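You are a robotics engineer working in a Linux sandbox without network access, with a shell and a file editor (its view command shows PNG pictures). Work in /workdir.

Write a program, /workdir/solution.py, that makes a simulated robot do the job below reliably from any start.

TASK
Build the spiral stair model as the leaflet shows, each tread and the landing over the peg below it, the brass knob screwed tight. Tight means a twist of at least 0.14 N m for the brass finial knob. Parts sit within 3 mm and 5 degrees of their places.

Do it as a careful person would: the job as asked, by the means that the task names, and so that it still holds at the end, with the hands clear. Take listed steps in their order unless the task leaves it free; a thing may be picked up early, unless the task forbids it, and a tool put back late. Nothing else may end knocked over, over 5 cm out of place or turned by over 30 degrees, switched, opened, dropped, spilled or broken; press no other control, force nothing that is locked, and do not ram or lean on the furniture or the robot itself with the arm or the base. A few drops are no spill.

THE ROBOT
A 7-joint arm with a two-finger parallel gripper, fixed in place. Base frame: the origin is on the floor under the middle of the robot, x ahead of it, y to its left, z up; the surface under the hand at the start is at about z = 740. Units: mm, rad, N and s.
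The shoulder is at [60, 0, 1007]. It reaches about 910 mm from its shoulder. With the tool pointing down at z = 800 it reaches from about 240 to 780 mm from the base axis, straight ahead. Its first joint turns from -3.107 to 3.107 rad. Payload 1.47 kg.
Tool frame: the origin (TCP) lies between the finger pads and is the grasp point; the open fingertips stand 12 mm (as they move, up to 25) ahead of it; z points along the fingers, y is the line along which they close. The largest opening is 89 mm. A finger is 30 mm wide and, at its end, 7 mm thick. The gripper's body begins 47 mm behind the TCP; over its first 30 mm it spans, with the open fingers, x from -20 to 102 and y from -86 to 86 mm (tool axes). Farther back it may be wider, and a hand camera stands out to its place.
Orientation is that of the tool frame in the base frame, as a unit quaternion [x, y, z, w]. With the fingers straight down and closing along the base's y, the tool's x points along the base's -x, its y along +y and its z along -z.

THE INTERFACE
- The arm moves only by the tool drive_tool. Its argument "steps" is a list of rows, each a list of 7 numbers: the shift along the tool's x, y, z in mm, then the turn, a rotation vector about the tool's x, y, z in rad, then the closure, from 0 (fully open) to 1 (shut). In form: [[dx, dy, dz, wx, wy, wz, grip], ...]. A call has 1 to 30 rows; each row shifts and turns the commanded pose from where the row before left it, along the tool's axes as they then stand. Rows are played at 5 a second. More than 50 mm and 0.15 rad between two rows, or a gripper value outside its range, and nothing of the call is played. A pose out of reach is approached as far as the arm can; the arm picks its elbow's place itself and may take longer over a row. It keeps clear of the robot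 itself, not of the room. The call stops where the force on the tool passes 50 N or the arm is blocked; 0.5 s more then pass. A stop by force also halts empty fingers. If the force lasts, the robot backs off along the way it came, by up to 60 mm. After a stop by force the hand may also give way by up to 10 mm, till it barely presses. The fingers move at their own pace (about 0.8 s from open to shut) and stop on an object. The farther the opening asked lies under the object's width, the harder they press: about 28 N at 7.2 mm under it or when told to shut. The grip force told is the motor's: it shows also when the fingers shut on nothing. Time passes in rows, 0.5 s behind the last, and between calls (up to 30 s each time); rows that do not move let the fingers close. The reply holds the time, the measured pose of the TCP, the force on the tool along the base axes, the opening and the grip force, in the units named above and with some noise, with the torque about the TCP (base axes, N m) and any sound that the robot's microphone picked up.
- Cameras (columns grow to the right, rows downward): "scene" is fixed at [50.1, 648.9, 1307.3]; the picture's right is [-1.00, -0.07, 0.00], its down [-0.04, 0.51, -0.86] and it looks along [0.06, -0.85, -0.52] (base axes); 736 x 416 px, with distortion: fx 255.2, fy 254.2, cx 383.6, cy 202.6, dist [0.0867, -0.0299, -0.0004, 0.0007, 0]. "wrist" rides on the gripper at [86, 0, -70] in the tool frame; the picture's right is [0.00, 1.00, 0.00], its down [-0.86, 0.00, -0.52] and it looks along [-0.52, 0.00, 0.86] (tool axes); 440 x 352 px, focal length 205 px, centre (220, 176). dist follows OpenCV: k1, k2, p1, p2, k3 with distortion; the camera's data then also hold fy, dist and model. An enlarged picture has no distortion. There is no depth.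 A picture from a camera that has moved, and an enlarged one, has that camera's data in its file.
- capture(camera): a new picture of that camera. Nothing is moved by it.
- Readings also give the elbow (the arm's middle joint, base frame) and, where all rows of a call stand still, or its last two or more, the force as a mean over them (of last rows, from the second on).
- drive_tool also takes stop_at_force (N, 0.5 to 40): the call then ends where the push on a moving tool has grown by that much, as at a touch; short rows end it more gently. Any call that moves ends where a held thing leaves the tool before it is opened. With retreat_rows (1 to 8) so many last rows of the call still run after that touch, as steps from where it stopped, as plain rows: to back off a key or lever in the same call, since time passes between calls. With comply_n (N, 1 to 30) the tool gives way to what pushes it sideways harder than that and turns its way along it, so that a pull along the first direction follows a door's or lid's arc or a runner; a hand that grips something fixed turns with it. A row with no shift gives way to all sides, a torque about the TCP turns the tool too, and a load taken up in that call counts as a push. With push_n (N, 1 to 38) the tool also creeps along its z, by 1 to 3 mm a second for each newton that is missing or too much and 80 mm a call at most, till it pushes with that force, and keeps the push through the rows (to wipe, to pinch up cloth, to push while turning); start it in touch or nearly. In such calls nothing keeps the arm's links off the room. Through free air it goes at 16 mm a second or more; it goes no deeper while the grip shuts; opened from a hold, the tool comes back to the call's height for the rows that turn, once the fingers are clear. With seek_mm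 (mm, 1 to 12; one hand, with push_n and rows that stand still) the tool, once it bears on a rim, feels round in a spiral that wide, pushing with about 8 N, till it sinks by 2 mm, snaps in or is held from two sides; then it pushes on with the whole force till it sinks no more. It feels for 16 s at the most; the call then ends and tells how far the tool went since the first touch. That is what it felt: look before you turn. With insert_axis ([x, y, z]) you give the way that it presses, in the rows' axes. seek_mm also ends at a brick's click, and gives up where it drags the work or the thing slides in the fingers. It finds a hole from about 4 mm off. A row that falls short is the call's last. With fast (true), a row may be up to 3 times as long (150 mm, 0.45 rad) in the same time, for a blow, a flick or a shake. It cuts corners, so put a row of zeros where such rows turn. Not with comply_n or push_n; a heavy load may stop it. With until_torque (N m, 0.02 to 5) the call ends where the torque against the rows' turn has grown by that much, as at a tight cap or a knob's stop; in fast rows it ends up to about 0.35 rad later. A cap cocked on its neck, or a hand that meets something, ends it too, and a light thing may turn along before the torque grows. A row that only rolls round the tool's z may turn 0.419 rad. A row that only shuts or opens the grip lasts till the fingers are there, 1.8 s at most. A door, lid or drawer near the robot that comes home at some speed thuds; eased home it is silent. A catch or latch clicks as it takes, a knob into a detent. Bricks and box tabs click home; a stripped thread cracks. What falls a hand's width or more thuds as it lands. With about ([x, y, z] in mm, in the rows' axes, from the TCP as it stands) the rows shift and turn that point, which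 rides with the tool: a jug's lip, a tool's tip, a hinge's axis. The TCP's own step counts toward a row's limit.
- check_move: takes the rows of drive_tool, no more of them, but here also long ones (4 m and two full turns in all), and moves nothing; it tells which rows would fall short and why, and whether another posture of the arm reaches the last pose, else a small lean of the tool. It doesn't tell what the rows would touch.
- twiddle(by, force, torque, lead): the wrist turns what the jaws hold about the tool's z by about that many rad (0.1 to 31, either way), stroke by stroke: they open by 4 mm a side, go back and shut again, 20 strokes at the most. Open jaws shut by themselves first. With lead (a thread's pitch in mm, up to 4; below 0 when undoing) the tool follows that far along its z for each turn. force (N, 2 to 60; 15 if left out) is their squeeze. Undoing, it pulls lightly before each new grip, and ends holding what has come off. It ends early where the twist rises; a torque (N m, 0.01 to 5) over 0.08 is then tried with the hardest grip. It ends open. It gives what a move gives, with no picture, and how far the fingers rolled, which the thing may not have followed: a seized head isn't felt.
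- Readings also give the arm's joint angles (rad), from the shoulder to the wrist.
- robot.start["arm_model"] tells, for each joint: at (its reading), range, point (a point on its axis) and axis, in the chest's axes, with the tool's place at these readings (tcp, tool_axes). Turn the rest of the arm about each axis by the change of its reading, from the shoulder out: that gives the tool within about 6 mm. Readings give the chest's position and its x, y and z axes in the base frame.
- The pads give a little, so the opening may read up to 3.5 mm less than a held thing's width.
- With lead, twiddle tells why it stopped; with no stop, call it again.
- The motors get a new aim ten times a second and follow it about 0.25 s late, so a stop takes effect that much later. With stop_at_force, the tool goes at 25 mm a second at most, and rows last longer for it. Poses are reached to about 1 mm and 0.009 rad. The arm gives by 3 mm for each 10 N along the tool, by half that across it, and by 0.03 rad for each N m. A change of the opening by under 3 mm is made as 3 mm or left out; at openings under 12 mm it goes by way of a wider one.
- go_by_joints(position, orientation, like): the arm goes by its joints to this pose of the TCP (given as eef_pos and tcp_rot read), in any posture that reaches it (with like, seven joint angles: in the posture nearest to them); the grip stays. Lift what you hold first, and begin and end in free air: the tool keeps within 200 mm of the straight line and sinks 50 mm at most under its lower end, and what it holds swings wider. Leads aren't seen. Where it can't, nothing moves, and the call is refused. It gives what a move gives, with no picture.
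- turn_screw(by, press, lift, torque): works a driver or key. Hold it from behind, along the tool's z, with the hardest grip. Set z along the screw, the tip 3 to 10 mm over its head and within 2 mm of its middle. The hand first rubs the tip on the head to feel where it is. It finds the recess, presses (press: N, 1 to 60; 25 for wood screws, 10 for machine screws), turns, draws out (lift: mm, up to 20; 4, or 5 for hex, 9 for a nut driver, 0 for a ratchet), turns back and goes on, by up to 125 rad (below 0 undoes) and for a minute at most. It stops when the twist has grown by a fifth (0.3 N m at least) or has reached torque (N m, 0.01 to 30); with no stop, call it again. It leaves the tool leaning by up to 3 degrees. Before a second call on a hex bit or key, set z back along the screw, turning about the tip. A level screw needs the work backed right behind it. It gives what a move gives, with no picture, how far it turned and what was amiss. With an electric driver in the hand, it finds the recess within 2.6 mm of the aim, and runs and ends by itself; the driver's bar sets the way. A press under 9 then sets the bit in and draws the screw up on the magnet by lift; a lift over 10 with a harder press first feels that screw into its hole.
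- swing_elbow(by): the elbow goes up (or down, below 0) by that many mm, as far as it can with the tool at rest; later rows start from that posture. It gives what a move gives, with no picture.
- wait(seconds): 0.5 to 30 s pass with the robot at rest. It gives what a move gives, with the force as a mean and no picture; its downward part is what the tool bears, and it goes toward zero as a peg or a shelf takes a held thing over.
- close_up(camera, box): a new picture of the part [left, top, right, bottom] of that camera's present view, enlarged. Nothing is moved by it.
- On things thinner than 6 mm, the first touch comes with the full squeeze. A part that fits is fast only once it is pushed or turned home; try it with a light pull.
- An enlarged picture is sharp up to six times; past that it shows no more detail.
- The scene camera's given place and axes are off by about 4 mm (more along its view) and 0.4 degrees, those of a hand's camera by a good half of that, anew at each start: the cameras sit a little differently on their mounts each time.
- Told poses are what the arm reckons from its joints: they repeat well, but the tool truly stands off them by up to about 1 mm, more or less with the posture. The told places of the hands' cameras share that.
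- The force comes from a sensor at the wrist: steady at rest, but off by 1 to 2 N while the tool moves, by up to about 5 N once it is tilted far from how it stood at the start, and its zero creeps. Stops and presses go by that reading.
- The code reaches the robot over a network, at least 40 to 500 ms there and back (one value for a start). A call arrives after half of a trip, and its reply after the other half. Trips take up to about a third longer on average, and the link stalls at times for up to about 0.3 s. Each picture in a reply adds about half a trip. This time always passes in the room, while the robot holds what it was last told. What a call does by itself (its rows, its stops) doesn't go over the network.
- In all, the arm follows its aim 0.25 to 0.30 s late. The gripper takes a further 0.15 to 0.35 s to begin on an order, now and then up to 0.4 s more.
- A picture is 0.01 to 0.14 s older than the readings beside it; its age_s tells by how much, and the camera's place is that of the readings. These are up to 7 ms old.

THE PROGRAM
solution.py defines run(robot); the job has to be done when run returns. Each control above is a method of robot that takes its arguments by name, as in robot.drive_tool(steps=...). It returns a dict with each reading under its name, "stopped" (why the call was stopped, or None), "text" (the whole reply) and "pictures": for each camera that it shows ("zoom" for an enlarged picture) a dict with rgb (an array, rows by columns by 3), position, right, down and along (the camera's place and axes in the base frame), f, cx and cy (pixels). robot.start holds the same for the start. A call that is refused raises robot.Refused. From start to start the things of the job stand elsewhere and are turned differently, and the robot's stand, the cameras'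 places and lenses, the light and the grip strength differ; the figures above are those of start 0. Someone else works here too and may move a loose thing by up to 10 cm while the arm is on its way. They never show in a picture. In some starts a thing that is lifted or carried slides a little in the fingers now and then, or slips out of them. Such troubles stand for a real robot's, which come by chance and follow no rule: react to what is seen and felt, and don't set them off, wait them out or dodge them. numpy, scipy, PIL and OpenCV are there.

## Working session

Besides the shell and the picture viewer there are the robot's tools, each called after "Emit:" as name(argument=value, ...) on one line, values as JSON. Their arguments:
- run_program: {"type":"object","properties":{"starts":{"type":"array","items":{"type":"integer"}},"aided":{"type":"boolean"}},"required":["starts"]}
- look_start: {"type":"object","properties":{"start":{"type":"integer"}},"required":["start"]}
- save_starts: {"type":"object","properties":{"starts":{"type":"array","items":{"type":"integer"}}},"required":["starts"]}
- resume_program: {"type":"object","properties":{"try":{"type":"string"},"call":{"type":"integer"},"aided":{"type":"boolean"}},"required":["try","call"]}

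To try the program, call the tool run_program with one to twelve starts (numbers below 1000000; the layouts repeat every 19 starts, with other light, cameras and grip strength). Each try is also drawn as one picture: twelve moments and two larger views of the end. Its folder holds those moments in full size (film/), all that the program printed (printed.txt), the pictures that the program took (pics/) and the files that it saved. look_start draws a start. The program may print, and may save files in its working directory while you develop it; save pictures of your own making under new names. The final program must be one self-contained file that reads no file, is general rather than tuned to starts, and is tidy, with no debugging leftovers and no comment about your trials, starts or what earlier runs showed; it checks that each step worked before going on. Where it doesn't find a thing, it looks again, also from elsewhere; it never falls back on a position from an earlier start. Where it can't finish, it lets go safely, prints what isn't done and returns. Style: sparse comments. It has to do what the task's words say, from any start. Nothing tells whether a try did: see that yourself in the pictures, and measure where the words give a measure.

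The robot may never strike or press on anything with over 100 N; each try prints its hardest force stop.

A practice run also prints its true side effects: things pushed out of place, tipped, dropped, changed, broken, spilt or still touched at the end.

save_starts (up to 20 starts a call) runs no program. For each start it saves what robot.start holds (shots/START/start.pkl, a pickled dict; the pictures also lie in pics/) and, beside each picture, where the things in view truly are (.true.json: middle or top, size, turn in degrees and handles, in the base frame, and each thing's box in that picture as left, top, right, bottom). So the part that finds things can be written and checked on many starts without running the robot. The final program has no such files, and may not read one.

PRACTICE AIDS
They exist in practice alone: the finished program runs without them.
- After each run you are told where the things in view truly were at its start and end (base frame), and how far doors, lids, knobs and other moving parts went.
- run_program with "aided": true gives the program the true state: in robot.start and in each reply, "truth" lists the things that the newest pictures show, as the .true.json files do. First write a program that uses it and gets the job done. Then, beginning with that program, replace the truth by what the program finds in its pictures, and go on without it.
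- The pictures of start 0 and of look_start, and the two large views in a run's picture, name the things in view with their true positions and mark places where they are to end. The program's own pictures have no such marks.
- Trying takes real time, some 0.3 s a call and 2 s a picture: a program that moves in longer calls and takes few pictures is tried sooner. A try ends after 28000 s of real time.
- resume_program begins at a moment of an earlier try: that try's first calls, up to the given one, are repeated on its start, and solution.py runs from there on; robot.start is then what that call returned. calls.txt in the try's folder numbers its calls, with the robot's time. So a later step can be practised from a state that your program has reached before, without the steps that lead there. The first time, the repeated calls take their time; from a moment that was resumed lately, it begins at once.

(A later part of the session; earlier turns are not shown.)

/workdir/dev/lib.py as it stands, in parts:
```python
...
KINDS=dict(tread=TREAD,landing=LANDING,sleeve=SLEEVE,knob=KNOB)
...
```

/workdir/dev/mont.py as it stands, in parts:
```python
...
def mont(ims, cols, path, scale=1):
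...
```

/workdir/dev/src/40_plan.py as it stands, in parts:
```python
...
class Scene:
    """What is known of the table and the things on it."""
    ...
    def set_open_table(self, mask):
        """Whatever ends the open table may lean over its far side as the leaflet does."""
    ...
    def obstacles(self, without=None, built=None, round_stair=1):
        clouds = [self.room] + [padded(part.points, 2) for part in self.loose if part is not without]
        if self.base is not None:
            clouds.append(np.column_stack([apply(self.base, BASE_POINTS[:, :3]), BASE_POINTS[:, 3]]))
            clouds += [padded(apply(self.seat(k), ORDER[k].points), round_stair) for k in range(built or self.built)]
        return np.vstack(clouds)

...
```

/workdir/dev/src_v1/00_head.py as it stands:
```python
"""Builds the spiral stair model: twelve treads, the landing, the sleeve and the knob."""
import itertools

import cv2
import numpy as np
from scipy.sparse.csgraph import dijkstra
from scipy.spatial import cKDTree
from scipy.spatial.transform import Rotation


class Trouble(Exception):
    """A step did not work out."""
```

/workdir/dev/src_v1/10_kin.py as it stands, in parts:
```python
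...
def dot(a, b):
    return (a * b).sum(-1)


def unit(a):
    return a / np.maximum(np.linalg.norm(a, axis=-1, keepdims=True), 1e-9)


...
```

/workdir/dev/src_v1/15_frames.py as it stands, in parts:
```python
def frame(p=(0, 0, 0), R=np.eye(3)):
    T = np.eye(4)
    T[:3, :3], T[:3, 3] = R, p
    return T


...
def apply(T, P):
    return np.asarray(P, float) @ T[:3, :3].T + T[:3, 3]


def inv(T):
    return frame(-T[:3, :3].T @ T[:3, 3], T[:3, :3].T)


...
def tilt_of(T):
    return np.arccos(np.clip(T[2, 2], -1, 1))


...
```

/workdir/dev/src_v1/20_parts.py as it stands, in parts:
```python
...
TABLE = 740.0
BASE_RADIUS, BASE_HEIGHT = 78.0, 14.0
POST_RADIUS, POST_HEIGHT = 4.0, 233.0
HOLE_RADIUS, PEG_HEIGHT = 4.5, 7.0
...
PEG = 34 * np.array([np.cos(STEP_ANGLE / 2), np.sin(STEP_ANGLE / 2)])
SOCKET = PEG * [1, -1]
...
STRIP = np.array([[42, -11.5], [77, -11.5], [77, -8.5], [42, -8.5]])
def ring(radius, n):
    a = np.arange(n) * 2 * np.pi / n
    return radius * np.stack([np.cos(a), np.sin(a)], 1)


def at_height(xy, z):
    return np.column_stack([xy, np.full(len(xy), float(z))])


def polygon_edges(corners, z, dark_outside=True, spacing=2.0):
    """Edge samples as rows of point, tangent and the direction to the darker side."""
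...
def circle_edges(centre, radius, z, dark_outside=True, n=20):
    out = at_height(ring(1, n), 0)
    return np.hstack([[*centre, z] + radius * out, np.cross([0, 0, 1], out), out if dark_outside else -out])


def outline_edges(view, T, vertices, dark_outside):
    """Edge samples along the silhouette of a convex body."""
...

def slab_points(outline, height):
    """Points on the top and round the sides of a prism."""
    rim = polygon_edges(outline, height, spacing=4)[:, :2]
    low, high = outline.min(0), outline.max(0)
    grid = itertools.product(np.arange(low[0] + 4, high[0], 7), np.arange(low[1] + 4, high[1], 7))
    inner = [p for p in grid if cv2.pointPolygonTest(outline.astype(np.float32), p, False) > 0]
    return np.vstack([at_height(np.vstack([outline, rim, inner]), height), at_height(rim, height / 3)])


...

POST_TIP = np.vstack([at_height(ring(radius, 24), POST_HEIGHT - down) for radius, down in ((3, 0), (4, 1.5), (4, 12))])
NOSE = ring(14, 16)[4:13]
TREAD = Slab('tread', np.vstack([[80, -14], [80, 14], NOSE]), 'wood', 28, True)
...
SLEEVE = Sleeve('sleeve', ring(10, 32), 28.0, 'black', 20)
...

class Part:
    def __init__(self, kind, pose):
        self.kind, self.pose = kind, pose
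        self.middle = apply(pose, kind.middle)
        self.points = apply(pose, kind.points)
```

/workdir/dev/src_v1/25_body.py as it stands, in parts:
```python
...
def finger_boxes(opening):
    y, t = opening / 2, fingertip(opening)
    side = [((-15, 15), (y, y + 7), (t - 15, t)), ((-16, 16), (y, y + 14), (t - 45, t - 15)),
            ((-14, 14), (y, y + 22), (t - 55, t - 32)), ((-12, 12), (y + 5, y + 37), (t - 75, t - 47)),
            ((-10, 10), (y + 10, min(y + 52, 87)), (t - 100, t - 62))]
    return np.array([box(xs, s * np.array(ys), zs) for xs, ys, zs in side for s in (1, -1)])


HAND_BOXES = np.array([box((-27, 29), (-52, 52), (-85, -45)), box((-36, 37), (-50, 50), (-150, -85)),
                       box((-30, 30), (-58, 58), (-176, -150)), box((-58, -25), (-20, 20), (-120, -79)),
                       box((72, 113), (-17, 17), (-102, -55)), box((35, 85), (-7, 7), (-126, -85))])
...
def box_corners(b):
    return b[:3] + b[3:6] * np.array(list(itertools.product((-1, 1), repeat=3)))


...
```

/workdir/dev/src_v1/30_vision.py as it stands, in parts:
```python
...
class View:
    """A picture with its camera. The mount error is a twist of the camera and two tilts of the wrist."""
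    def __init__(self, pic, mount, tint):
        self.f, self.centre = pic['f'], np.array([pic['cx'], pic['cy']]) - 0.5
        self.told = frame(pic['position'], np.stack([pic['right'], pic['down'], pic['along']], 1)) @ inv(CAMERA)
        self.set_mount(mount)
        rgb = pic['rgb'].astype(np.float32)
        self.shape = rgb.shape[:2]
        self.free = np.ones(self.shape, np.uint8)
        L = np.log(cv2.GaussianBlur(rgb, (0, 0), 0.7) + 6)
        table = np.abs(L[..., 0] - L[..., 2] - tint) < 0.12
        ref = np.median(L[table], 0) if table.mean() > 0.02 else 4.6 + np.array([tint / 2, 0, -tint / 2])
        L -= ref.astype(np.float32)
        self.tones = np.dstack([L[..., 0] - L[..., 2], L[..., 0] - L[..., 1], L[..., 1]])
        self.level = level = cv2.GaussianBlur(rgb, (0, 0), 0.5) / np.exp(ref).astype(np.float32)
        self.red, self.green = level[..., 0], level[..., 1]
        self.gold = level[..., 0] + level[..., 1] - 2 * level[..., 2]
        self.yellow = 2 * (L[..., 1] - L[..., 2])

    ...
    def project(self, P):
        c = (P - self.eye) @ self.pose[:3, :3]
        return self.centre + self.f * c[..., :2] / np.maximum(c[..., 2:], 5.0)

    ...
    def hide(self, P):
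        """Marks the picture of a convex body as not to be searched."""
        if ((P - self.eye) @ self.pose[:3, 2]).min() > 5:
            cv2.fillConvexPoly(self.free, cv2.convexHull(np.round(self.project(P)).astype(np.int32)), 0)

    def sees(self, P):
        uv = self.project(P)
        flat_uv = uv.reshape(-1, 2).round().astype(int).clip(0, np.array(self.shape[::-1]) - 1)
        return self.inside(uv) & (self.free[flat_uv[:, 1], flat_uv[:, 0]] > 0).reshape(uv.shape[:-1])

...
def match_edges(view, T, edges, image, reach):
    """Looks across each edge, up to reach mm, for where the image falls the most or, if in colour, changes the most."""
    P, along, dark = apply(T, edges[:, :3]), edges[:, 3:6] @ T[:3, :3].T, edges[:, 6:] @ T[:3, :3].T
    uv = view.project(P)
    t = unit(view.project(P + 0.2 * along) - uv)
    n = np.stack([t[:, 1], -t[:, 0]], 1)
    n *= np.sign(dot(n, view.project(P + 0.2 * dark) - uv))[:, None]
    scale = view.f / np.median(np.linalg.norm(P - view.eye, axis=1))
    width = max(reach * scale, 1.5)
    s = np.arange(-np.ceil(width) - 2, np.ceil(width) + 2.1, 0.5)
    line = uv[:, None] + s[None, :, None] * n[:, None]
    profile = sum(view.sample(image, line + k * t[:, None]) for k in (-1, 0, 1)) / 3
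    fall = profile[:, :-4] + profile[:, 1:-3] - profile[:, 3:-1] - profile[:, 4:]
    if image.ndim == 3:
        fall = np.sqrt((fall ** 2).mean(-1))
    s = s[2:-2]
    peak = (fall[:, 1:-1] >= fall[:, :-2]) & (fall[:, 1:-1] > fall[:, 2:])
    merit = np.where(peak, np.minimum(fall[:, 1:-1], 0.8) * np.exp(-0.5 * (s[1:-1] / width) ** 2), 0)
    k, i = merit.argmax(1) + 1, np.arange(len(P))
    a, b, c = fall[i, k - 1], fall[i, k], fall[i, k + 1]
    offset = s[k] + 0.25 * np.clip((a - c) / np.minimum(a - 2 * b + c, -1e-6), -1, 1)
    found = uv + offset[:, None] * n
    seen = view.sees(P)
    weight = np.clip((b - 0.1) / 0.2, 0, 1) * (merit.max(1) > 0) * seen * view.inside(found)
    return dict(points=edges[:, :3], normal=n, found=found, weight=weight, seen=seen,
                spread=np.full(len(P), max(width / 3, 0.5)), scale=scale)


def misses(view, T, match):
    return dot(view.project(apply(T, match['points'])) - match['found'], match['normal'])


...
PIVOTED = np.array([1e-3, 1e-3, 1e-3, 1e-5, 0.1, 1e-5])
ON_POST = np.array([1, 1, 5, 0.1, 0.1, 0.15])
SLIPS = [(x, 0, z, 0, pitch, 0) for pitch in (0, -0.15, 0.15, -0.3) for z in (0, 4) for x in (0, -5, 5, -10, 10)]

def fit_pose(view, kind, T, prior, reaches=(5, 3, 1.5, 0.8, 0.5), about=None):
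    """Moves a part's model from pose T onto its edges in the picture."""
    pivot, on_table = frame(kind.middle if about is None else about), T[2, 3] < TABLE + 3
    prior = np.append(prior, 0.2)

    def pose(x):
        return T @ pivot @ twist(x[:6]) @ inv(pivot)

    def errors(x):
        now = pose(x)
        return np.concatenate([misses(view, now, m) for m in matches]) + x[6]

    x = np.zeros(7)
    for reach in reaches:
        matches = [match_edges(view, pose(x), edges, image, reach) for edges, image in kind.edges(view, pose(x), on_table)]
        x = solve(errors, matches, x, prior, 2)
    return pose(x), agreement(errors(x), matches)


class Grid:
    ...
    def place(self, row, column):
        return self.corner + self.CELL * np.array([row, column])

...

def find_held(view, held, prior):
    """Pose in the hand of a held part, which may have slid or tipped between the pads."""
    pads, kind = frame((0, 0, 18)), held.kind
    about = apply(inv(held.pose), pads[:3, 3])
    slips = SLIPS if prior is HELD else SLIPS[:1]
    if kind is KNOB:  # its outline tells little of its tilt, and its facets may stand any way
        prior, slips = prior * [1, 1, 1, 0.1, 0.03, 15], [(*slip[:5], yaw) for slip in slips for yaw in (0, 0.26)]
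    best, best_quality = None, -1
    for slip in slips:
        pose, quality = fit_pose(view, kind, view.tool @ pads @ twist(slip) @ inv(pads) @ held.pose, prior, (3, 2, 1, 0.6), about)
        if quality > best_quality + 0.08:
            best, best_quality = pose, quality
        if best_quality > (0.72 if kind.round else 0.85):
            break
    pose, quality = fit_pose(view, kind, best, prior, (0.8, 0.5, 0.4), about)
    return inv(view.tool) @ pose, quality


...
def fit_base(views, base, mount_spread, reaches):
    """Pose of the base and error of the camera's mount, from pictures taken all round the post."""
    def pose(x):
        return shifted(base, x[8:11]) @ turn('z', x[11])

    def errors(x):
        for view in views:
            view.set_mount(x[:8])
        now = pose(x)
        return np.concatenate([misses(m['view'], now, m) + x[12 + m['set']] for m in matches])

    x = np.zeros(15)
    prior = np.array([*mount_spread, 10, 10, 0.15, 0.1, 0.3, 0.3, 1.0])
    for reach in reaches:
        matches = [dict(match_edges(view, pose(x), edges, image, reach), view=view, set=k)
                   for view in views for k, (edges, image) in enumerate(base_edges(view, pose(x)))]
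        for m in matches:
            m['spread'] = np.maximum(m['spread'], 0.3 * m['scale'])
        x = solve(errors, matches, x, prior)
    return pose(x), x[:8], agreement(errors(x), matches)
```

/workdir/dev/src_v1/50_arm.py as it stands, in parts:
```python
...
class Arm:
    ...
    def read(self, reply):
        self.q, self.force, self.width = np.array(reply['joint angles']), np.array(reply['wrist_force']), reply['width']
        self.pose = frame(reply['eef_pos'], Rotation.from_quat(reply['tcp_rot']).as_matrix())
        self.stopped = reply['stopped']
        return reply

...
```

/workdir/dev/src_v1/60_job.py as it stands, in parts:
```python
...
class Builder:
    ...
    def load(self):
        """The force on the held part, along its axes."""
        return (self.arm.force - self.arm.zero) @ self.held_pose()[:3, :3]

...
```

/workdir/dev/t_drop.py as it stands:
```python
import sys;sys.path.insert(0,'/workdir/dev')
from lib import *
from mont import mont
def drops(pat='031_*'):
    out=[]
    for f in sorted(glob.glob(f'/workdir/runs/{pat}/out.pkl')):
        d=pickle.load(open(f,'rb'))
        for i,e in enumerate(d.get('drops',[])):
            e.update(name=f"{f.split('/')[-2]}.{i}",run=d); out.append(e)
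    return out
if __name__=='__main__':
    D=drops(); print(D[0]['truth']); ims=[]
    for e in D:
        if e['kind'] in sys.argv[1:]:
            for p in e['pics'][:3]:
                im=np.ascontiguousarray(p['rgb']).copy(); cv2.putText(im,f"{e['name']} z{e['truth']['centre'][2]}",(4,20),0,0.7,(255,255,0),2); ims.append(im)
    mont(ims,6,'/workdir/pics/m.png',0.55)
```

View /workdir/pics/m.png

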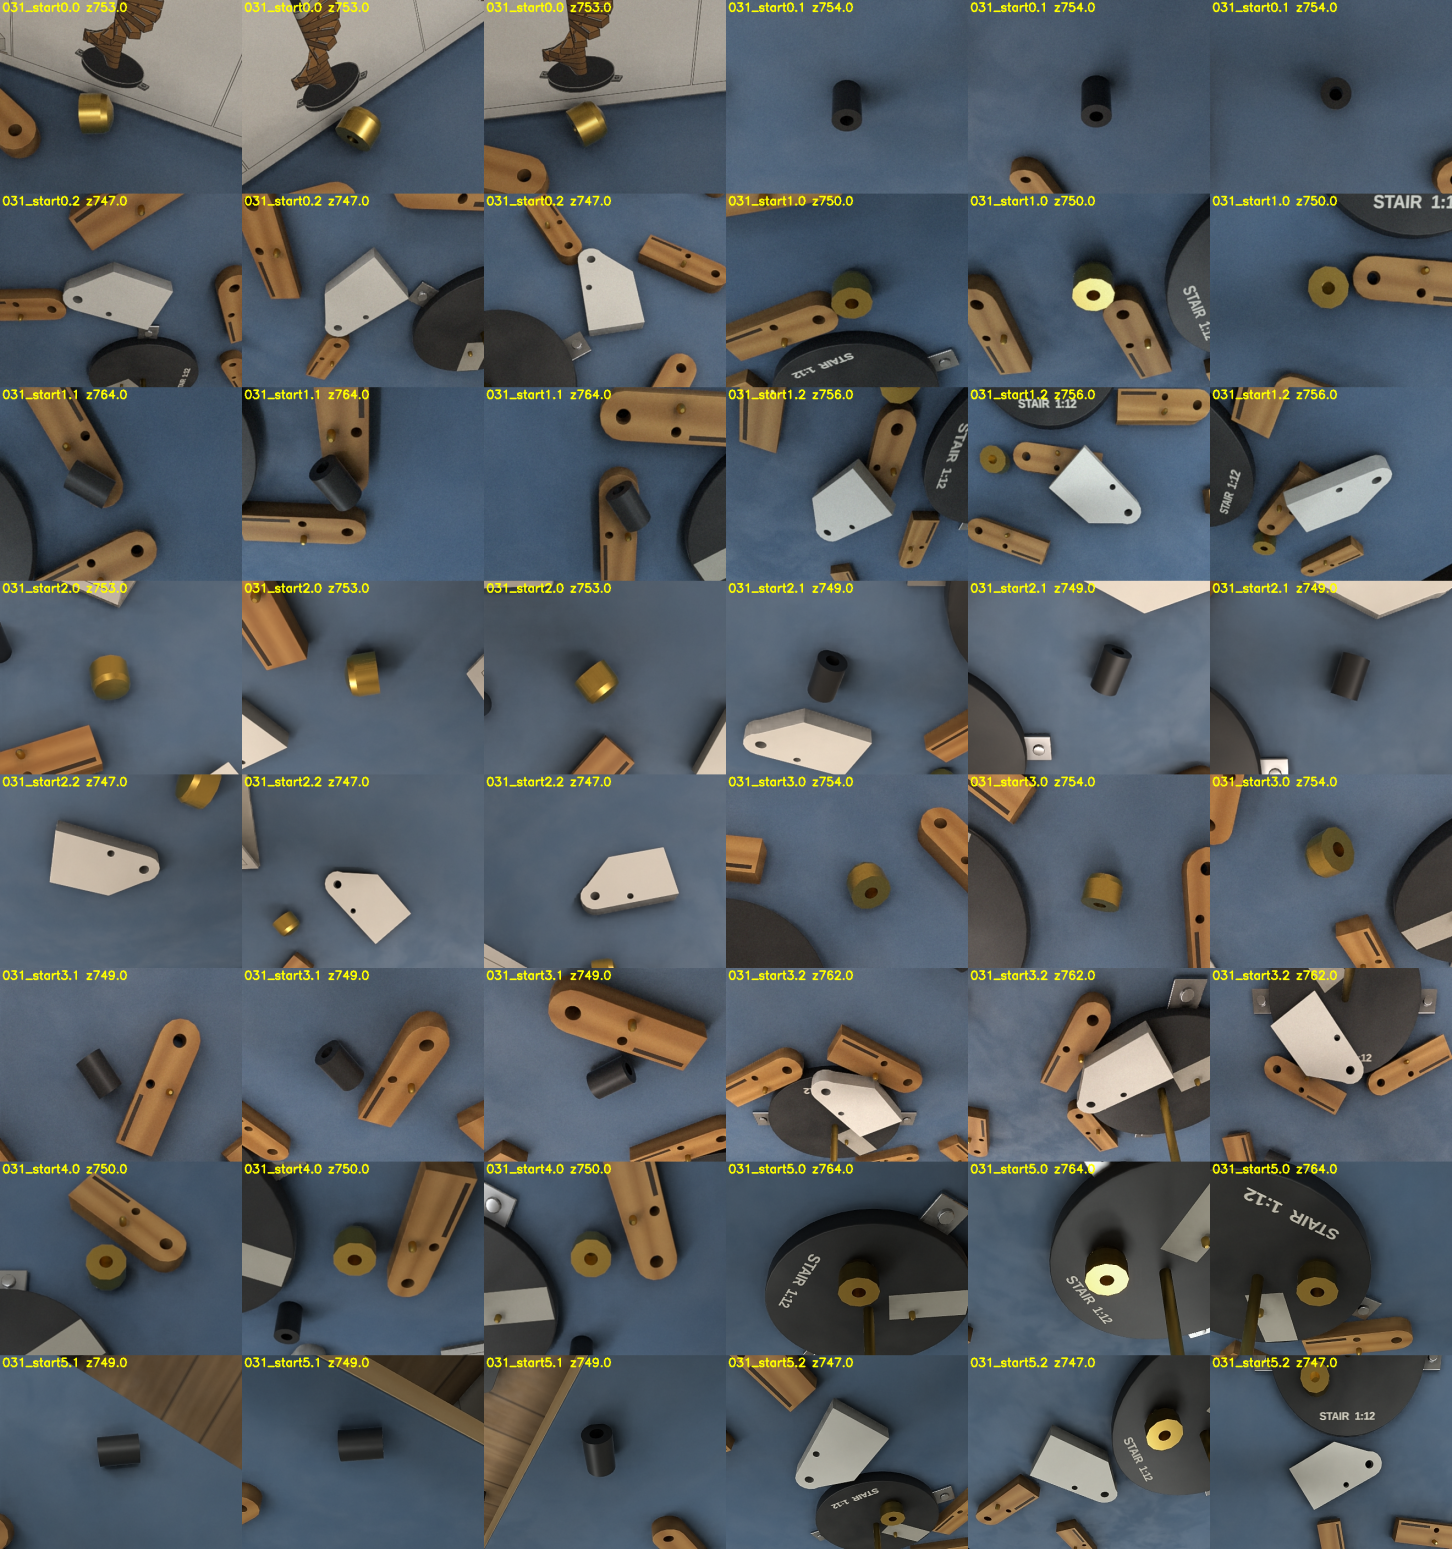

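```bash
cd /workdir; python - <<'E'
import sys;sys.path.insert(0,'/workdir/dev')
from t_drop import *
D=drops(); ims=[]
print([(e['name'][9:],e['kind'][0],e['truth'].get('tilt',0)) for e in D])
for e in D:
    if e['kind']=='tread' and e['truth'].get('tilt',0)>5:
        for p in e['pics'][:2]:
            im=np.ascontiguousarray(p['rgb']).copy(); cv2.putText(im,f"{e['name']} t{e['truth'].get('tilt')}",(4,20),0,0.7,(255,255,0),2); ims.append(im)
ims=ims[:30]
for n,j in (('031_start2.0',1),('031_start0.0',0),('031_start2.0',0),('031_start3.0',1),('031_start2.0',2),('031_start2.0',3)):
    e=[e for e in D if e['name']==n][0]; v=View(e['pics'][j],e['run']['mount'],e['run']['tint']); u=v.project(np.array(e['truth']['centre'])).astype(int)
    ims.append(cv2.resize(np.ascontiguousarray(e['pics'][j]['rgb'][u[1]-56:u[1]+56,u[0]-70:u[0]+70]),(440,352),interpolation=cv2.INTER_CUBIC))
mont(ims,6,'/workdir/pics/m.png',0.55)
E
```

```text
[('0.0', 'k', 86), ('0.1', 's', 180), ('0.2', 'l', 0), ('0.3', 't', 0), ('0.4', 't', 90), ('0.5', 't', 0), ('0.6', 't', 90), ('0.7', 't', 0), ('1.0', 'k', 180), ('1.1', 's', 90), ('1.2', 'l', 20), ('1.3', 't', 161), ('1.4', 't', 161), ('1.5', 't', 0), ('1.6', 't', 101), ('2.0', 'k', 86), ('2.1', 's', 90), ('2.2', 'l', 0), ('2.3', 't', 161), ('2.4', 't', 90), ('2.5', 't', 0), ('2.6', 't', 90), ('3.0', 'k', 110), ('3.1', 's', 90), ('3.2', 'l', 1), ('3.3', 't', 161), ('3.4', 't', 0), ('3.5', 't', 167), ('4.0', 'k', 180), ('4.1', 's', 90), ('4.2', 't', 0), ('4.3', 't', 161), ('4.4', 't', 0), ('4.5', 't', 102), ('5.0', 'k', 180), ('5.1', 's', 90), ('5.2', 'l', 180), ('5.3', 't', 90), ('5.4', 't', 161), ('5.5', 't', 161), ('5.6', 't', 0)]
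```

View /workdir/pics/m.png

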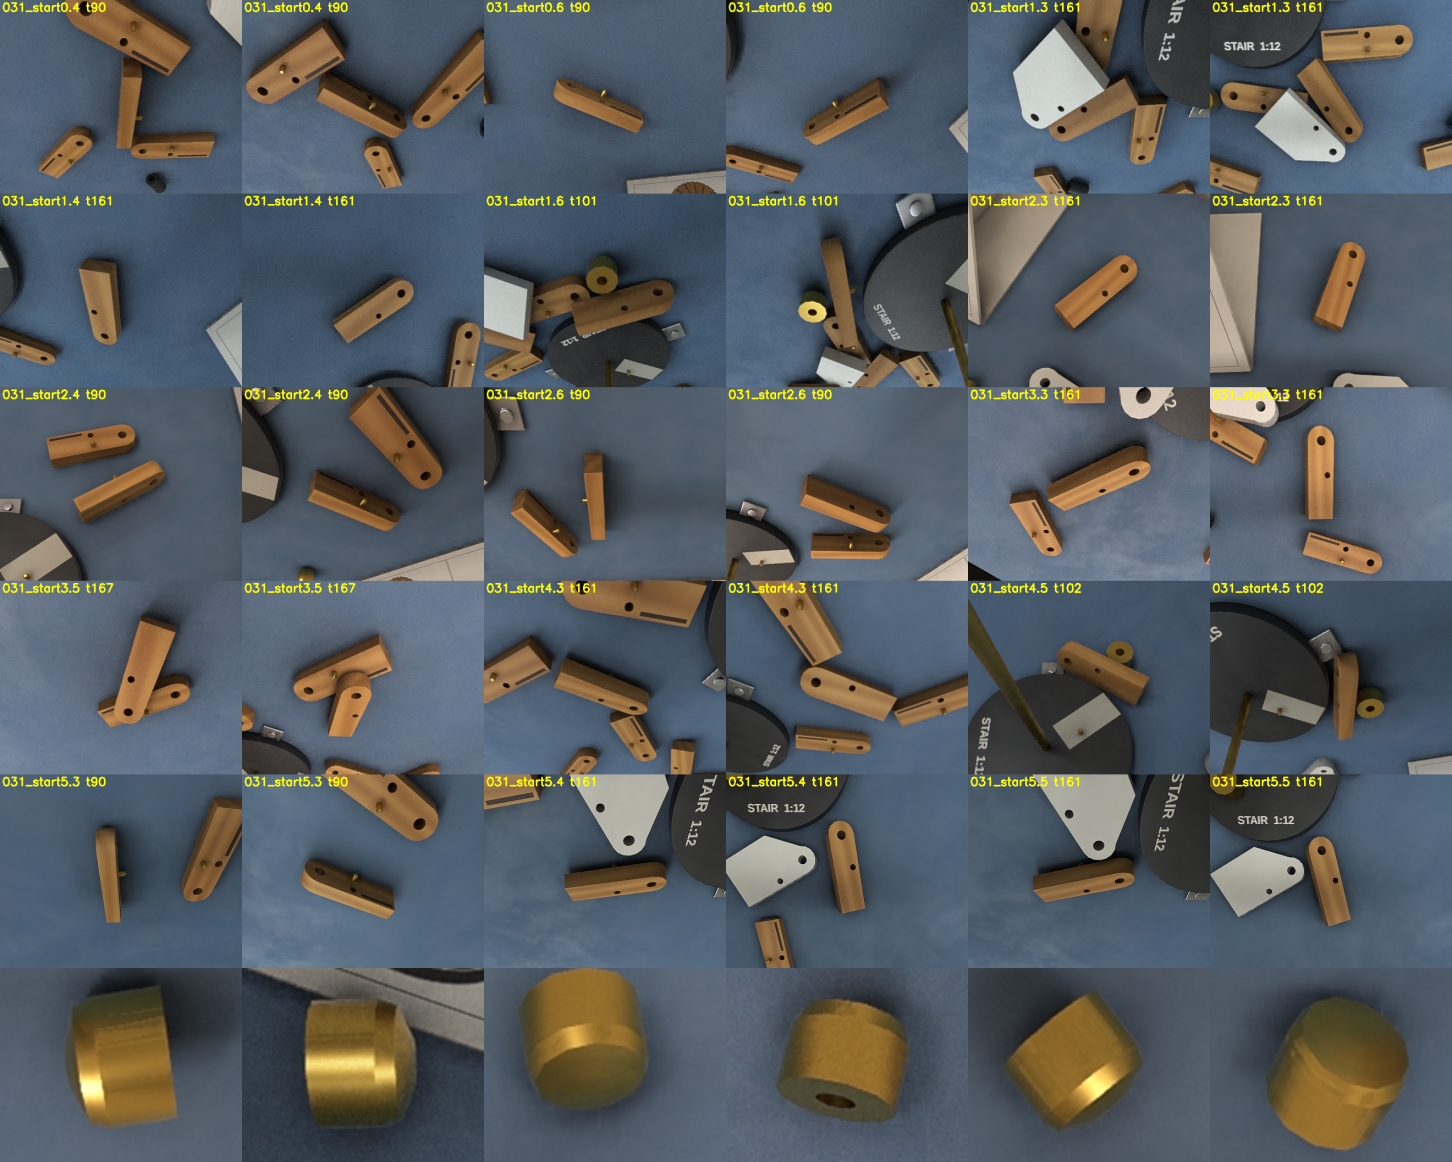

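```bash
cd /workdir; python - <<'E'
p='dev/src/20_parts.py'; s=open(p).read()
a=s.index('def slab_points'); b=s.index('POST_TIP =')
s=s[:a]+'''def prism_points(outline, height):
    """Points all over a prism."""
    rim = polygon_edges(outline, 0, spacing=5)[:, :2]
    low, high = outline.min(0), outline.max(0)
    grid = itertools.product(np.arange(low[0] + 6, high[0], 8), np.arange(low[1] + 6, high[1], 8))
    face = np.vstack([outline, rim, [p for p in grid if cv2.pointPolygonTest(outline.astype(np.float32), p, False) > 0]])
    return np.vstack([at_height(face, height), at_height(rim[::2], height / 2), at_height(face, 0)])


class Kind:
    def __init__(self, name, outline, height, colour, width):
        self.name, self.outline, self.height, self.colour, self.width = name, outline, height, colour, width
        self.vertices = np.vstack([at_height(outline, 0), at_height(outline, height)])
        self.points = prism_points(outline, height)
        self.middle = (self.vertices.min(0) + self.vertices.max(0)) / 2
        self.half = np.ptp(self.vertices, axis=0) / 2
        self.round = self.half[0] < 20
        self.grip_height = 8.0 if height > 25 else 2.2

    def width_in(self, G):
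        """The width between the pads in grasp G."""
        return self.height if abs(G[2, 1]) > 0.7 else self.width

    def face_seen(self, eye):
        """The height of the flat face that an eye in the part's frame looks onto, or None."""
        rise = unit(eye - self.middle)[2]
        return None if abs(rise) < 0.25 else self.height * (rise > 0)


class Slab(Kind):
    def __init__(self, name, outline, colour, width, pegged):
        super().__init__(name, outline, 15.0, colour, width)
        self.rim, self.foot = polygon_edges(outline, 15), polygon_edges(outline, 0)
        self.marks = {z: np.vstack([circle_edges((0, 0), HOLE_RADIUS, z, False), circle_edges(SOCKET, 3.1, z, False, 16)]) for z in (0, 15)}
        if pegged:
            self.marks[15] = np.vstack([self.marks[15], polygon_edges(STRIP, 15, False, 1.5)])
            self.points = np.vstack([self.points, at_height(PEG + ring(2.5, 4), 15 + PEG_HEIGHT)])

    def edges(self, view, T, on_table):
        if on_table:
            return [(np.vstack([self.rim, self.marks[15]]), view.red)]
        eye = apply(inv(T), view.eye)
        facing, face = dot(self.foot[:, 6:], eye - self.foot[:, :3]) > 25, self.face_seen(eye)
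        sides = np.vstack([self.rim[facing | (eye[2] > 15)], self.foot[facing | (eye[2] < 0)]])
        return [(sides, view.level)] + ([] if face is None else [(self.marks[face], view.red)])


class Sleeve(Kind):
    def edges(self, view, T, on_table):
        eye = apply(inv(T), view.eye)
        edges, face = [(outline_edges(view, T, self.vertices, False), view.green)], self.face_seen(eye)
        if face is not None:
            rim = circle_edges((0, 0), 10, face, n=32)
            edges.append((np.vstack([circle_edges((0, 0), HOLE_RADIUS, face, False), rim[rim[:, 6:] @ eye > 30]]), 2 * view.red))
        return edges


class Knob(Kind):
    def edges(self, view, T, on_table):
        body = np.vstack([at_height(self.outline, 0), at_height(self.outline, 15), at_height(ring(11.4, 12), 19), [0, 0, 21]])
        edges = [(outline_edges(view, T, body, True), view.gold if on_table else view.level)]
        if self.face_seen(apply(inv(T), view.eye)) == 0:
            edges.append((circle_edges((0, 0), HOLE_RADIUS, 0, False), 2 * view.red))
        return edges


'''+s[b:]
s=s.replace('''class Part:
    def __init__(self, kind, pose):
        self.kind, self.pose = kind, pose
        self.middle = apply(pose, kind.middle)
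        self.points = apply(pose, kind.points)
''','''class Part:
    def __init__(self, kind, pose, sure=True):
        self.kind, self.pose, self.sure = kind, pose, sure
        self.middle = apply(pose, kind.middle)
        self.points = apply(pose, kind.points)
        self.upright = is_upright(pose)


def is_upright(T):
    return tilt_of(T) < 0.01 and abs(T[2, 3] - TABLE) < 0.5
''')
open(p,'w').write(s)
p='dev/src/30_vision.py'; s=open(p).read()
s=s.replace('''    return dict(points=edges[:, :3], normal=n, found=found, weight=weight, seen=seen,''','''    return dict(view=view, points=edges[:, :3], normal=n, found=found, weight=weight, seen=seen,''')
s=s.replace('''def misses(view, T, match):
    return dot(view.project(''','''def misses(T, match):
    return dot(match['view'].project(''')
s=s.replace("misses(m['view'], now, m)","misses(now, m)").replace("dict(match_edges(view, pose(x), edges, image, reach), view=view, set=k)","dict(match_edges(view, pose(x), edges, image, reach), set=k)")
s=s.replace('''def fit_pose(view, kind, T, prior, reaches=(5, 3, 1.5, 0.8, 0.5), about=None):
    """Moves a part's model from pose T onto its edges in the picture."""
    pivot, on_table = frame(kind.middle if about is None else about), T[2, 3] < TABLE + 3''','''def fit_pose(views, kind, T, prior, reaches=(5, 3, 1.5, 0.8, 0.5), about=None):
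    """Moves a part's model from pose T onto its edges in the pictures."""
    pivot, on_table = frame(kind.middle if about is None else about), is_upright(T) and len(views) == 1''')
s=s.replace("misses(view, now, m) for m in matches]) + x[6]","misses(now, m) for m in matches]) + x[6]")
s=s.replace("        matches = [match_edges(view, pose(x), edges, image, reach) for edges, image in kind.edges(view, pose(x), on_table)]","        matches = [match_edges(view, pose(x), edges, image, reach) for view in views for edges, image in kind.edges(view, pose(x), on_table)]")
s=s.replace("fit_pose(view, ","fit_pose([view], ")
s=s.replace('''def find_held(''','''def silhouette_poses(views, kind, place, obstacles):
    """Distinct poses near a place in which a part would cover the most of its colour in all views."""
    cell, chance = 2.5, np.random.default_rng(0)
    reach = kind.half[0] + 55
    corner = np.array([*place[:2] - reach, TABLE - 3 * cell])
    shape = (int(2 * reach / cell),) * 2 + (int((reach + 15) / cell),)
    P = (corner + cell * np.moveaxis(np.indices(shape), 0, -1)).reshape(-1, shape[2], 3)
    colours = [view.colours(P) for view in views]
    evidence = np.mean([1.0 * c[kind.colour] - 1.5 * c['table'] - 0.5 * c['black'] * (kind is not SLEEVE) for c in colours], 0)
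    evidence[P[..., 2] < TABLE - cell / 2] = -1.5
    evidence[cKDTree(obstacles[:, :3]).query(P, distance_upper_bound=3)[0] < 3] -= 0.5
    evidence = gaussian_filter(evidence.reshape(shape), 0.7)
    body = 0.93 * (kind.points - kind.middle)[::len(kind.points) // 70]

    def score(p, R):
        index = np.round((p[:, None] + body @ R.inv().as_matrix() - corner) / cell).astype(int).clip(0, np.array(shape) - 1)
        return evidence[tuple(np.moveaxis(index, -1, 0))].mean(1)

    count = 1500
    p = P.reshape(-1, 3)[chance.choice(np.argsort(gaussian_filter(evidence, 2), None)[-2000:], count)]
    R = Rotation.from_quat(chance.normal(size=(count, 4)))
    best = score(p, R)
    for step in np.geomspace(8, 0.7, 90):
        moved = p + chance.normal(0, step / 2, (count, 3))
        turned = Rotation.from_rotvec(chance.normal(0, step / kind.half.max(), (count, 3))) * R
        scores = score(moved, turned)
        better = scores[:, None] > best[:, None]
        p, R, best = np.where(better, moved, p), Rotation.from_quat(np.where(better, turned.as_quat(), R.as_quat())), np.maximum(scores, best)
    poses, axes = [], [2] if kind.round else [0, 2]
    for k in np.argsort(-best)[:np.sum(best > max(best.max() - 0.25, 0.15))]:
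        T = frame(p[k], R[k].as_matrix()) @ frame(-kind.middle)
        if all(np.linalg.norm(apply(other, kind.middle) - p[k]) > 10 or np.abs(other - T)[:3, axes].max() > 0.35 for other in poses):
            poses.append(T)
    return poses[:20]


def find_anyhow(views, kind, place, obstacles):
    """Pose of a part that lies near a place in any attitude, or None."""
    def merit(fit):
        pose, quality = fit
        seen = sum(view.sees(apply(pose, edges[:, :3])).sum() for view in views for edges, _ in kind.edges(view, pose, False))
        return seen * (quality - 0.4)

    fits = [fit_pose(views, kind, T, TUMBLED, (3, 2, 1.2, 0.8, 0.5)) for T in silhouette_poses(views, kind, place, obstacles)]
    DEBUG[:] = sorted(((merit(f), f[1], f[0]) for f in fits), key=lambda f: -f[0])
    pose, quality = max(fits, key=merit, default=(None, 0))
    return pose if quality > 0.45 else None


DEBUG = []


def find_held(''')
s=s.replace("ON_POST = ","TUMBLED = np.array([3, 3, 3, 0.15, 0.15, 0.15])\nON_POST = ")
open(p,'w').write(s)
p='dev/src/00_head.py'; s=open(p).read()
s=s.replace("from scipy.sparse","from scipy.ndimage import gaussian_filter\nfrom scipy.sparse")
open(p,'w').write(s)
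E
cat > dev/t_any.py <<'E'
import sys;sys.path.insert(0,'/workdir/dev')
from t_drop import *
from multiprocessing import Pool
D=drops()
def hull(p): return p.middle+1.1*(p.points-p.middle)
def one(i):
    e=D[i]; d=e['run']; kind=KINDS[e['kind']]
    S=Scene(np.array(d['start']['scene']['position'])); S.base=d['base']; S.set_open_table(d['margin']>0)
    S.loose=[Part(KINDS[n],T) for n,T in e['loose']]
    S.loose=[p for p in S.loose if np.linalg.norm(p.middle[:2]-e['truth']['centre'][:2])>12]
    views=[]
    for pic in e['pics']:
        v=View(pic,d['mount'],d['tint'])
        for b in (*finger_boxes(89), HAND_BOXES[0] - [0, 0, 3, 0, 0, 2, 0]): v.hide(apply(v.tool, box_corners(b + [0, 0, 0, 1, 1, 1, 0])))
        v.hide(apply(S.base, np.vstack([at_height(ring(6, 8), z) for z in (0, POST_HEIGHT + 3)])))
        if kind is SLEEVE: v.hide(apply(S.base, np.vstack([at_height(ring(BASE_RADIUS, 24), z) for z in (0, -BASE_HEIGHT)])))
        for p in S.loose:
            if p.kind is kind: v.hide(hull(p))
        views.append(v)
    t=time.process_time(); T=find_anyhow(views,kind,e['place'],S.obstacles()); t=time.process_time()-t
    line=f"{e['name'][9:]} {e['kind']:7s} {t:.1f}s n{len(DEBUG)} true tilt {e['truth'].get('tilt',0):3d} "
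    ims=[]
    if DEBUG:
        T=DEBUG[0][2]
        other=[f for f in DEBUG if np.abs(f[2]-T)[:3,[2] if kind.round else [0,2]].max()>0.3]
        line+=f"est {np.degrees(tilt_of(T)):5.1f} err {apply(T,kind.middle+[0,0,3.5*(kind is TREAD)])-e['truth']['centre']} low {apply(T,kind.points)[:,2].min()-TABLE:.1f} q {DEBUG[0][1]:.2f} m {DEBUG[0][0]:.0f} | "+' '.join(f'{f[0]:.0f}/{np.degrees(tilt_of(f[2])):.0f}' for f in other[:2])
        for v,pic in zip(views,e['pics']):
            im=np.ascontiguousarray(pic['rgb']).copy(); im[v.free==0]//=2
            for E,_ in kind.edges(v,T,False):
                for u in v.project(apply(T,E[:,:3])): cv2.circle(im,tuple(int(x) for x in u.round()),1,(0,255,0),-1)
            cv2.putText(im,e['name'],(4,20),0,0.7,(255,255,0),2); ims.append(im)
    return line,ims,(T if DEBUG else None)
if __name__=='__main__':
    idx=[i for i,e in enumerate(D) if len(sys.argv)<2 or e['name'][9:] in sys.argv[1:]]
    with Pool(4) as P: R=P.map(one,idx)
    for l,_,_ in R: print(l)
    if len(sys.argv)>1: mont([im for _,ims,_ in R for im in ims],4,'/workdir/pics/m.png',0.8)
    else: pickle.dump([r[2] for r in R],open('/workdir/dev/anyposes.pkl','wb'))
E
nproc; time OMP_NUM_THREADS=1 python dev/t_any.py
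```

```text
2
numpy/_core/fromnumeric.py:3860: RuntimeWarning: Mean of empty slice.
  return _methods._mean(a, axis=axis, dtype=dtype,
numpy/_core/_methods.py:144: RuntimeWarning: invalid value encountered in scalar divide
  ret = ret.dtype.type(ret / rcount)
multiprocessing.pool.RemoteTraceback: 
"""
Traceback (most recent call last):
  File "/workdir/dev/t_any.py", line 20, in one
    t=time.process_time(); T=find_anyhow(views,kind,e['place'],S.obstacles()); t=time.process_time()-t
                             ~~~~~~~~~~~^^^^^^^^^^^^^^^^^^^^^^^^^^^^^^^^^^^^^
  File "/workdir/dev/src/30_vision.py", line 286, in find_anyhow
    fits = [fit_pose(views, kind, T, TUMBLED, (3, 2, 1.2, 0.8, 0.5)) for T in silhouette_poses(views, kind, place, obstacles)]
                                                                              ~~~~~~~~~~~~~~~~^^^^^^^^^^^^^^^^^^^^^^^^^^^^^^^
  File "/workdir/dev/src/30_vision.py", line 252, in silhouette_poses
    evidence[P[..., 2] < TABLE - cell / 2] = -1.5
    ~~~~~~~~^^^^^^^^^^^^^^^^^^^^^^^^^^^^^^
TypeError: 'numpy.float64' object does not support item assignment
"""

The above exception was the direct cause of the following exception:

Traceback (most recent call last):
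  File "/workdir/dev/t_any.py", line 35, in <module>
    with Pool(4) as P: R=P.map(one,idx)
                         ~~~~~^^^^^^^^^
TypeError: 'numpy.float64' object does not support item assignment

real	0m43.989s
user	1m24.651s
sys	0m1.810s
```

```bash
cd /workdir; sed -i "s/if len(sys.argv)<2 or e\['name'\]\[9:\] in sys.argv\[1:\]\]/if e['pics'] and (len(sys.argv)<2 or e['name'][9:] in sys.argv[1:])]/; s/Pool(4)/Pool(2)/" dev/t_any.py; python - <<'E'
import sys;sys.path.insert(0,'/workdir/dev')
from t_drop import *
print([(e['name'],len(e['pics']),e['truth']['centre']) for e in drops() if len(e['pics'])<4])
E
time OMP_NUM_THREADS=1 python dev/t_any.py
```

```text
[('031_start2.3', 2, [956.0, 56.0, 748.0]), ('031_start4.1', 0, [1089.0, 243.0, 749.0])]
0.0 knob    2.2s n20 true tilt  86 est 123.1 err [5.37 1.79 4.65] low 0.9 q 0.47 m 24 | 10/12 -2/43
0.1 sleeve  0.9s n2 true tilt 180 est   0.1 err [ 0.69 -0.39  0.18] low 0.2 q 0.94 m 218 | 216/180
0.2 landing 2.4s n19 true tilt   0 est   0.2 err [ 0.83 -0.13  0.5 ] low -0.1 q 1.00 m 496 | -64/26 -86/133
0.3 tread   2.3s n20 true tilt   0 est   0.8 err [ 1.07 -0.12 -0.42] low -0.7 q 0.99 m 584 | 417/179 176/179
0.4 tread   2.5s n20 true tilt  90 est 179.7 err [ 75.24  13.46 -10.31] low -7.3 q 0.91 m 394 | 171/179 104/1
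0.5 tread   3.0s n20 true tilt   0 est   0.1 err [ 0.72 -0.27  0.02] low -0.1 q 0.97 m 538 | 392/180 391/180
0.6 tread   2.0s n9 true tilt  90 est  90.5 err [ 0.3  -0.81 -1.01] low -1.2 q 0.88 m 376 | 325/90 180/88
0.7 tread   2.9s n20 true tilt   0 est   0.3 err [0.3  0.1  0.02] low -0.1 q 0.98 m 548 | 394/180 194/180
1.0 knob    2.7s n20 true tilt 180 est 178.8 err [-0.51 -0.4   1.07] low 0.3 q 0.79 m 161 | 62/7 61/3
1.1 sleeve  3.4s n20 true tilt  90 est  89.8 err [-0.69 -0.69  0.48] low 14.4 q 0.77 m 142 | 135/90 135/90
1.2 landing 2.3s n20 true tilt  20 est  19.8 err [-0.16 -0.57  0.74] low 0.2 q 0.96 m 488 | -143/17 -145/53
1.3 tread   2.3s n20 true tilt 161 est 161.0 err [-0.51 -0.25  0.78] low -0.1 q 0.89 m 358 | 222/19 114/18
1.4 tread   3.0s n20 true tilt 161 est 160.0 err [-0.14 -0.06  0.81] low 0.0 q 0.99 m 456 | 313/20 123/19
1.5 tread   3.1s n20 true tilt   0 est 167.7 err [-100.59  -72.1     3.38] low 0.7 q 0.97 m 308 | 193/12 133/12
1.6 tread   2.5s n20 true tilt 101 est 100.0 err [-0.45 -1.05  0.58] low 0.7 q 0.90 m 247 | 231/80 177/100
2.0 knob    2.1s n12 true tilt  86 est  90.7 err [1.47 4.5  0.17] low -0.4 q 0.33 m -22 | -34/19 -38/6
2.1 sleeve  2.6s n14 true tilt  90 est  90.5 err [-0.43  1.98 -0.65] low -1.8 q 0.58 m 64 | 57/89 52/92
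2.2 landing 2.6s n17 true tilt   0 est   0.6 err [-1.49  0.97  0.14] low -0.6 q 0.64 m 197 | -179/32 -187/171
2.3 tread   1.6s n20 true tilt 161 est  98.7 err [-3.85  4.52 12.78] low 3.4 q 0.33 m -27 | -32/81 -39/93
2.4 tread   2.0s n19 true tilt  90 est  89.8 err [-1.66  1.89  2.39] low 2.3 q 0.51 m 100 | 2/88 -55/81
2.5 tread   2.8s n20 true tilt   0 est   0.7 err [-0.5   0.45  0.46] low 0.1 q 0.73 m 247 | 72/179 -8/168
2.6 tread   2.5s n18 true tilt  90 est  90.3 err [-2.15  1.09 -0.02] low -0.3 q 0.80 m 319 | 242/90 144/90
3.0 knob    2.7s n20 true tilt 110 est  97.2 err [0.01 1.49 1.19] low 0.7 q 0.47 m 27 | 1/42 -0/34
3.1 sleeve  2.2s n15 true tilt  90 est  89.7 err [0.57 0.5  0.25] low -0.8 q 0.67 m 104 | 102/90 -62/113
3.2 landing 2.2s n20 true tilt   1 est   9.5 err [1.99 1.73 5.87] low 12.1 q 0.31 m -80 | -190/32 -204/41
3.3 tread   2.5s n20 true tilt 161 est 160.7 err [1.03 1.16 0.13] low -0.7 q 0.94 m 424 | 300/19 122/19
3.4 tread   2.4s n20 true tilt   0 est   0.2 err [0.15 1.15 0.55] low 0.5 q 0.93 m 497 | 358/180 167/180
3.5 tread   2.1s n20 true tilt 167 est 166.5 err [0.77 0.47 0.35] low 0.2 q 0.83 m 208 | 83/14 40/13
4.0 knob    1.7s n19 true tilt 180 est 178.8 err [ 0.35 -0.79  1.52] low 0.8 q 0.90 m 203 | 124/1 123/2
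4.2 tread   2.9s n20 true tilt   0 est   0.1 err [ 0.15 -0.97  0.55] low 0.5 q 0.95 m 542 | 393/180 378/161
4.3 tread   3.0s n20 true tilt 161 est 160.7 err [ 0.33 -0.63  0.88] low 0.0 q 0.93 m 374 | 233/19 119/19
4.4 tread   2.9s n20 true tilt   0 est   0.5 err [ 0.08 -0.97  0.44] low 0.3 q 0.87 m 466 | 350/179 149/179
4.5 tread   2.6s n20 true tilt 102 est 102.1 err [ 0.68 -1.43  0.35] low 0.4 q 0.70 m 234 | 170/78 155/78
5.0 knob    2.9s n20 true tilt 180 est 179.1 err [-0.42 -0.09  0.44] low 13.7 q 0.78 m 153 | 66/1 50/5
5.1 sleeve  2.8s n18 true tilt  90 est  90.0 err [-0.11  0.39  0.37] low -0.6 q 0.82 m 148 | 143/90 11/79
5.2 landing 1.4s n6 true tilt 180 est 179.9 err [0.13 0.38 0.57] low -0.0 q 0.95 m 491 | 56/0 -37/179
5.3 tread   1.9s n20 true tilt  90 est  89.5 err [ 0.05  0.54 -0.11] low -0.3 q 0.95 m 441 | 361/91 360/91
5.4 tread   2.4s n20 true tilt 161 est 160.8 err [-0.68 -0.08  0.37] low -0.5 q 0.98 m 480 | 344/19 344/19
5.5 tread   2.2s n20 true tilt 161 est 160.7 err [-0.2  -0.05  0.41] low -0.5 q 0.97 m 470 | 331/19 331/19
5.6 tread   2.2s n20 true tilt   0 est   0.4 err [58.44 86.59  0.42] low 0.2 q 0.95 m 475 | 402/0 313/180
real	0m53.177s
user	1m39.234s
sys	0m1.361s
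```

```bash
cd /workdir; OMP_NUM_THREADS=1 python dev/t_any.py 0.0 2.0 2.2 3.0 3.2 0.4 >/dev/null; python - <<'E'
import pickle,numpy as np
np.set_printoptions(precision=4,suppress=True)
for i in range(6): print(pickle.load(open(f'/workdir/runs/031_start{i}/out.pkl','rb'))['mount'])
E
```

```text
[ 0.2014  0.9098  0.1396 -0.003  -0.0005  0.0001 -0.0005  0.0015]
[-0.932  -0.3968  1.8822 -0.003   0.0028 -0.0029  0.0001  0.0019]
[-2.7263 -1.588  -2.2999 -0.0057  0.0048 -0.0012  0.0021 -0.005 ]
[ 0.5102 -1.3234 -3.7674 -0.0043  0.0075 -0.003   0.0012  0.0053]
[ 0.7284 -3.4745  1.289  -0.0017 -0.0029  0.0021  0.0022  0.0015]
[ 1.2885 -3.482  -0.5597 -0.0053  0.0031  0.0012 -0.0014  0.001 ]
```

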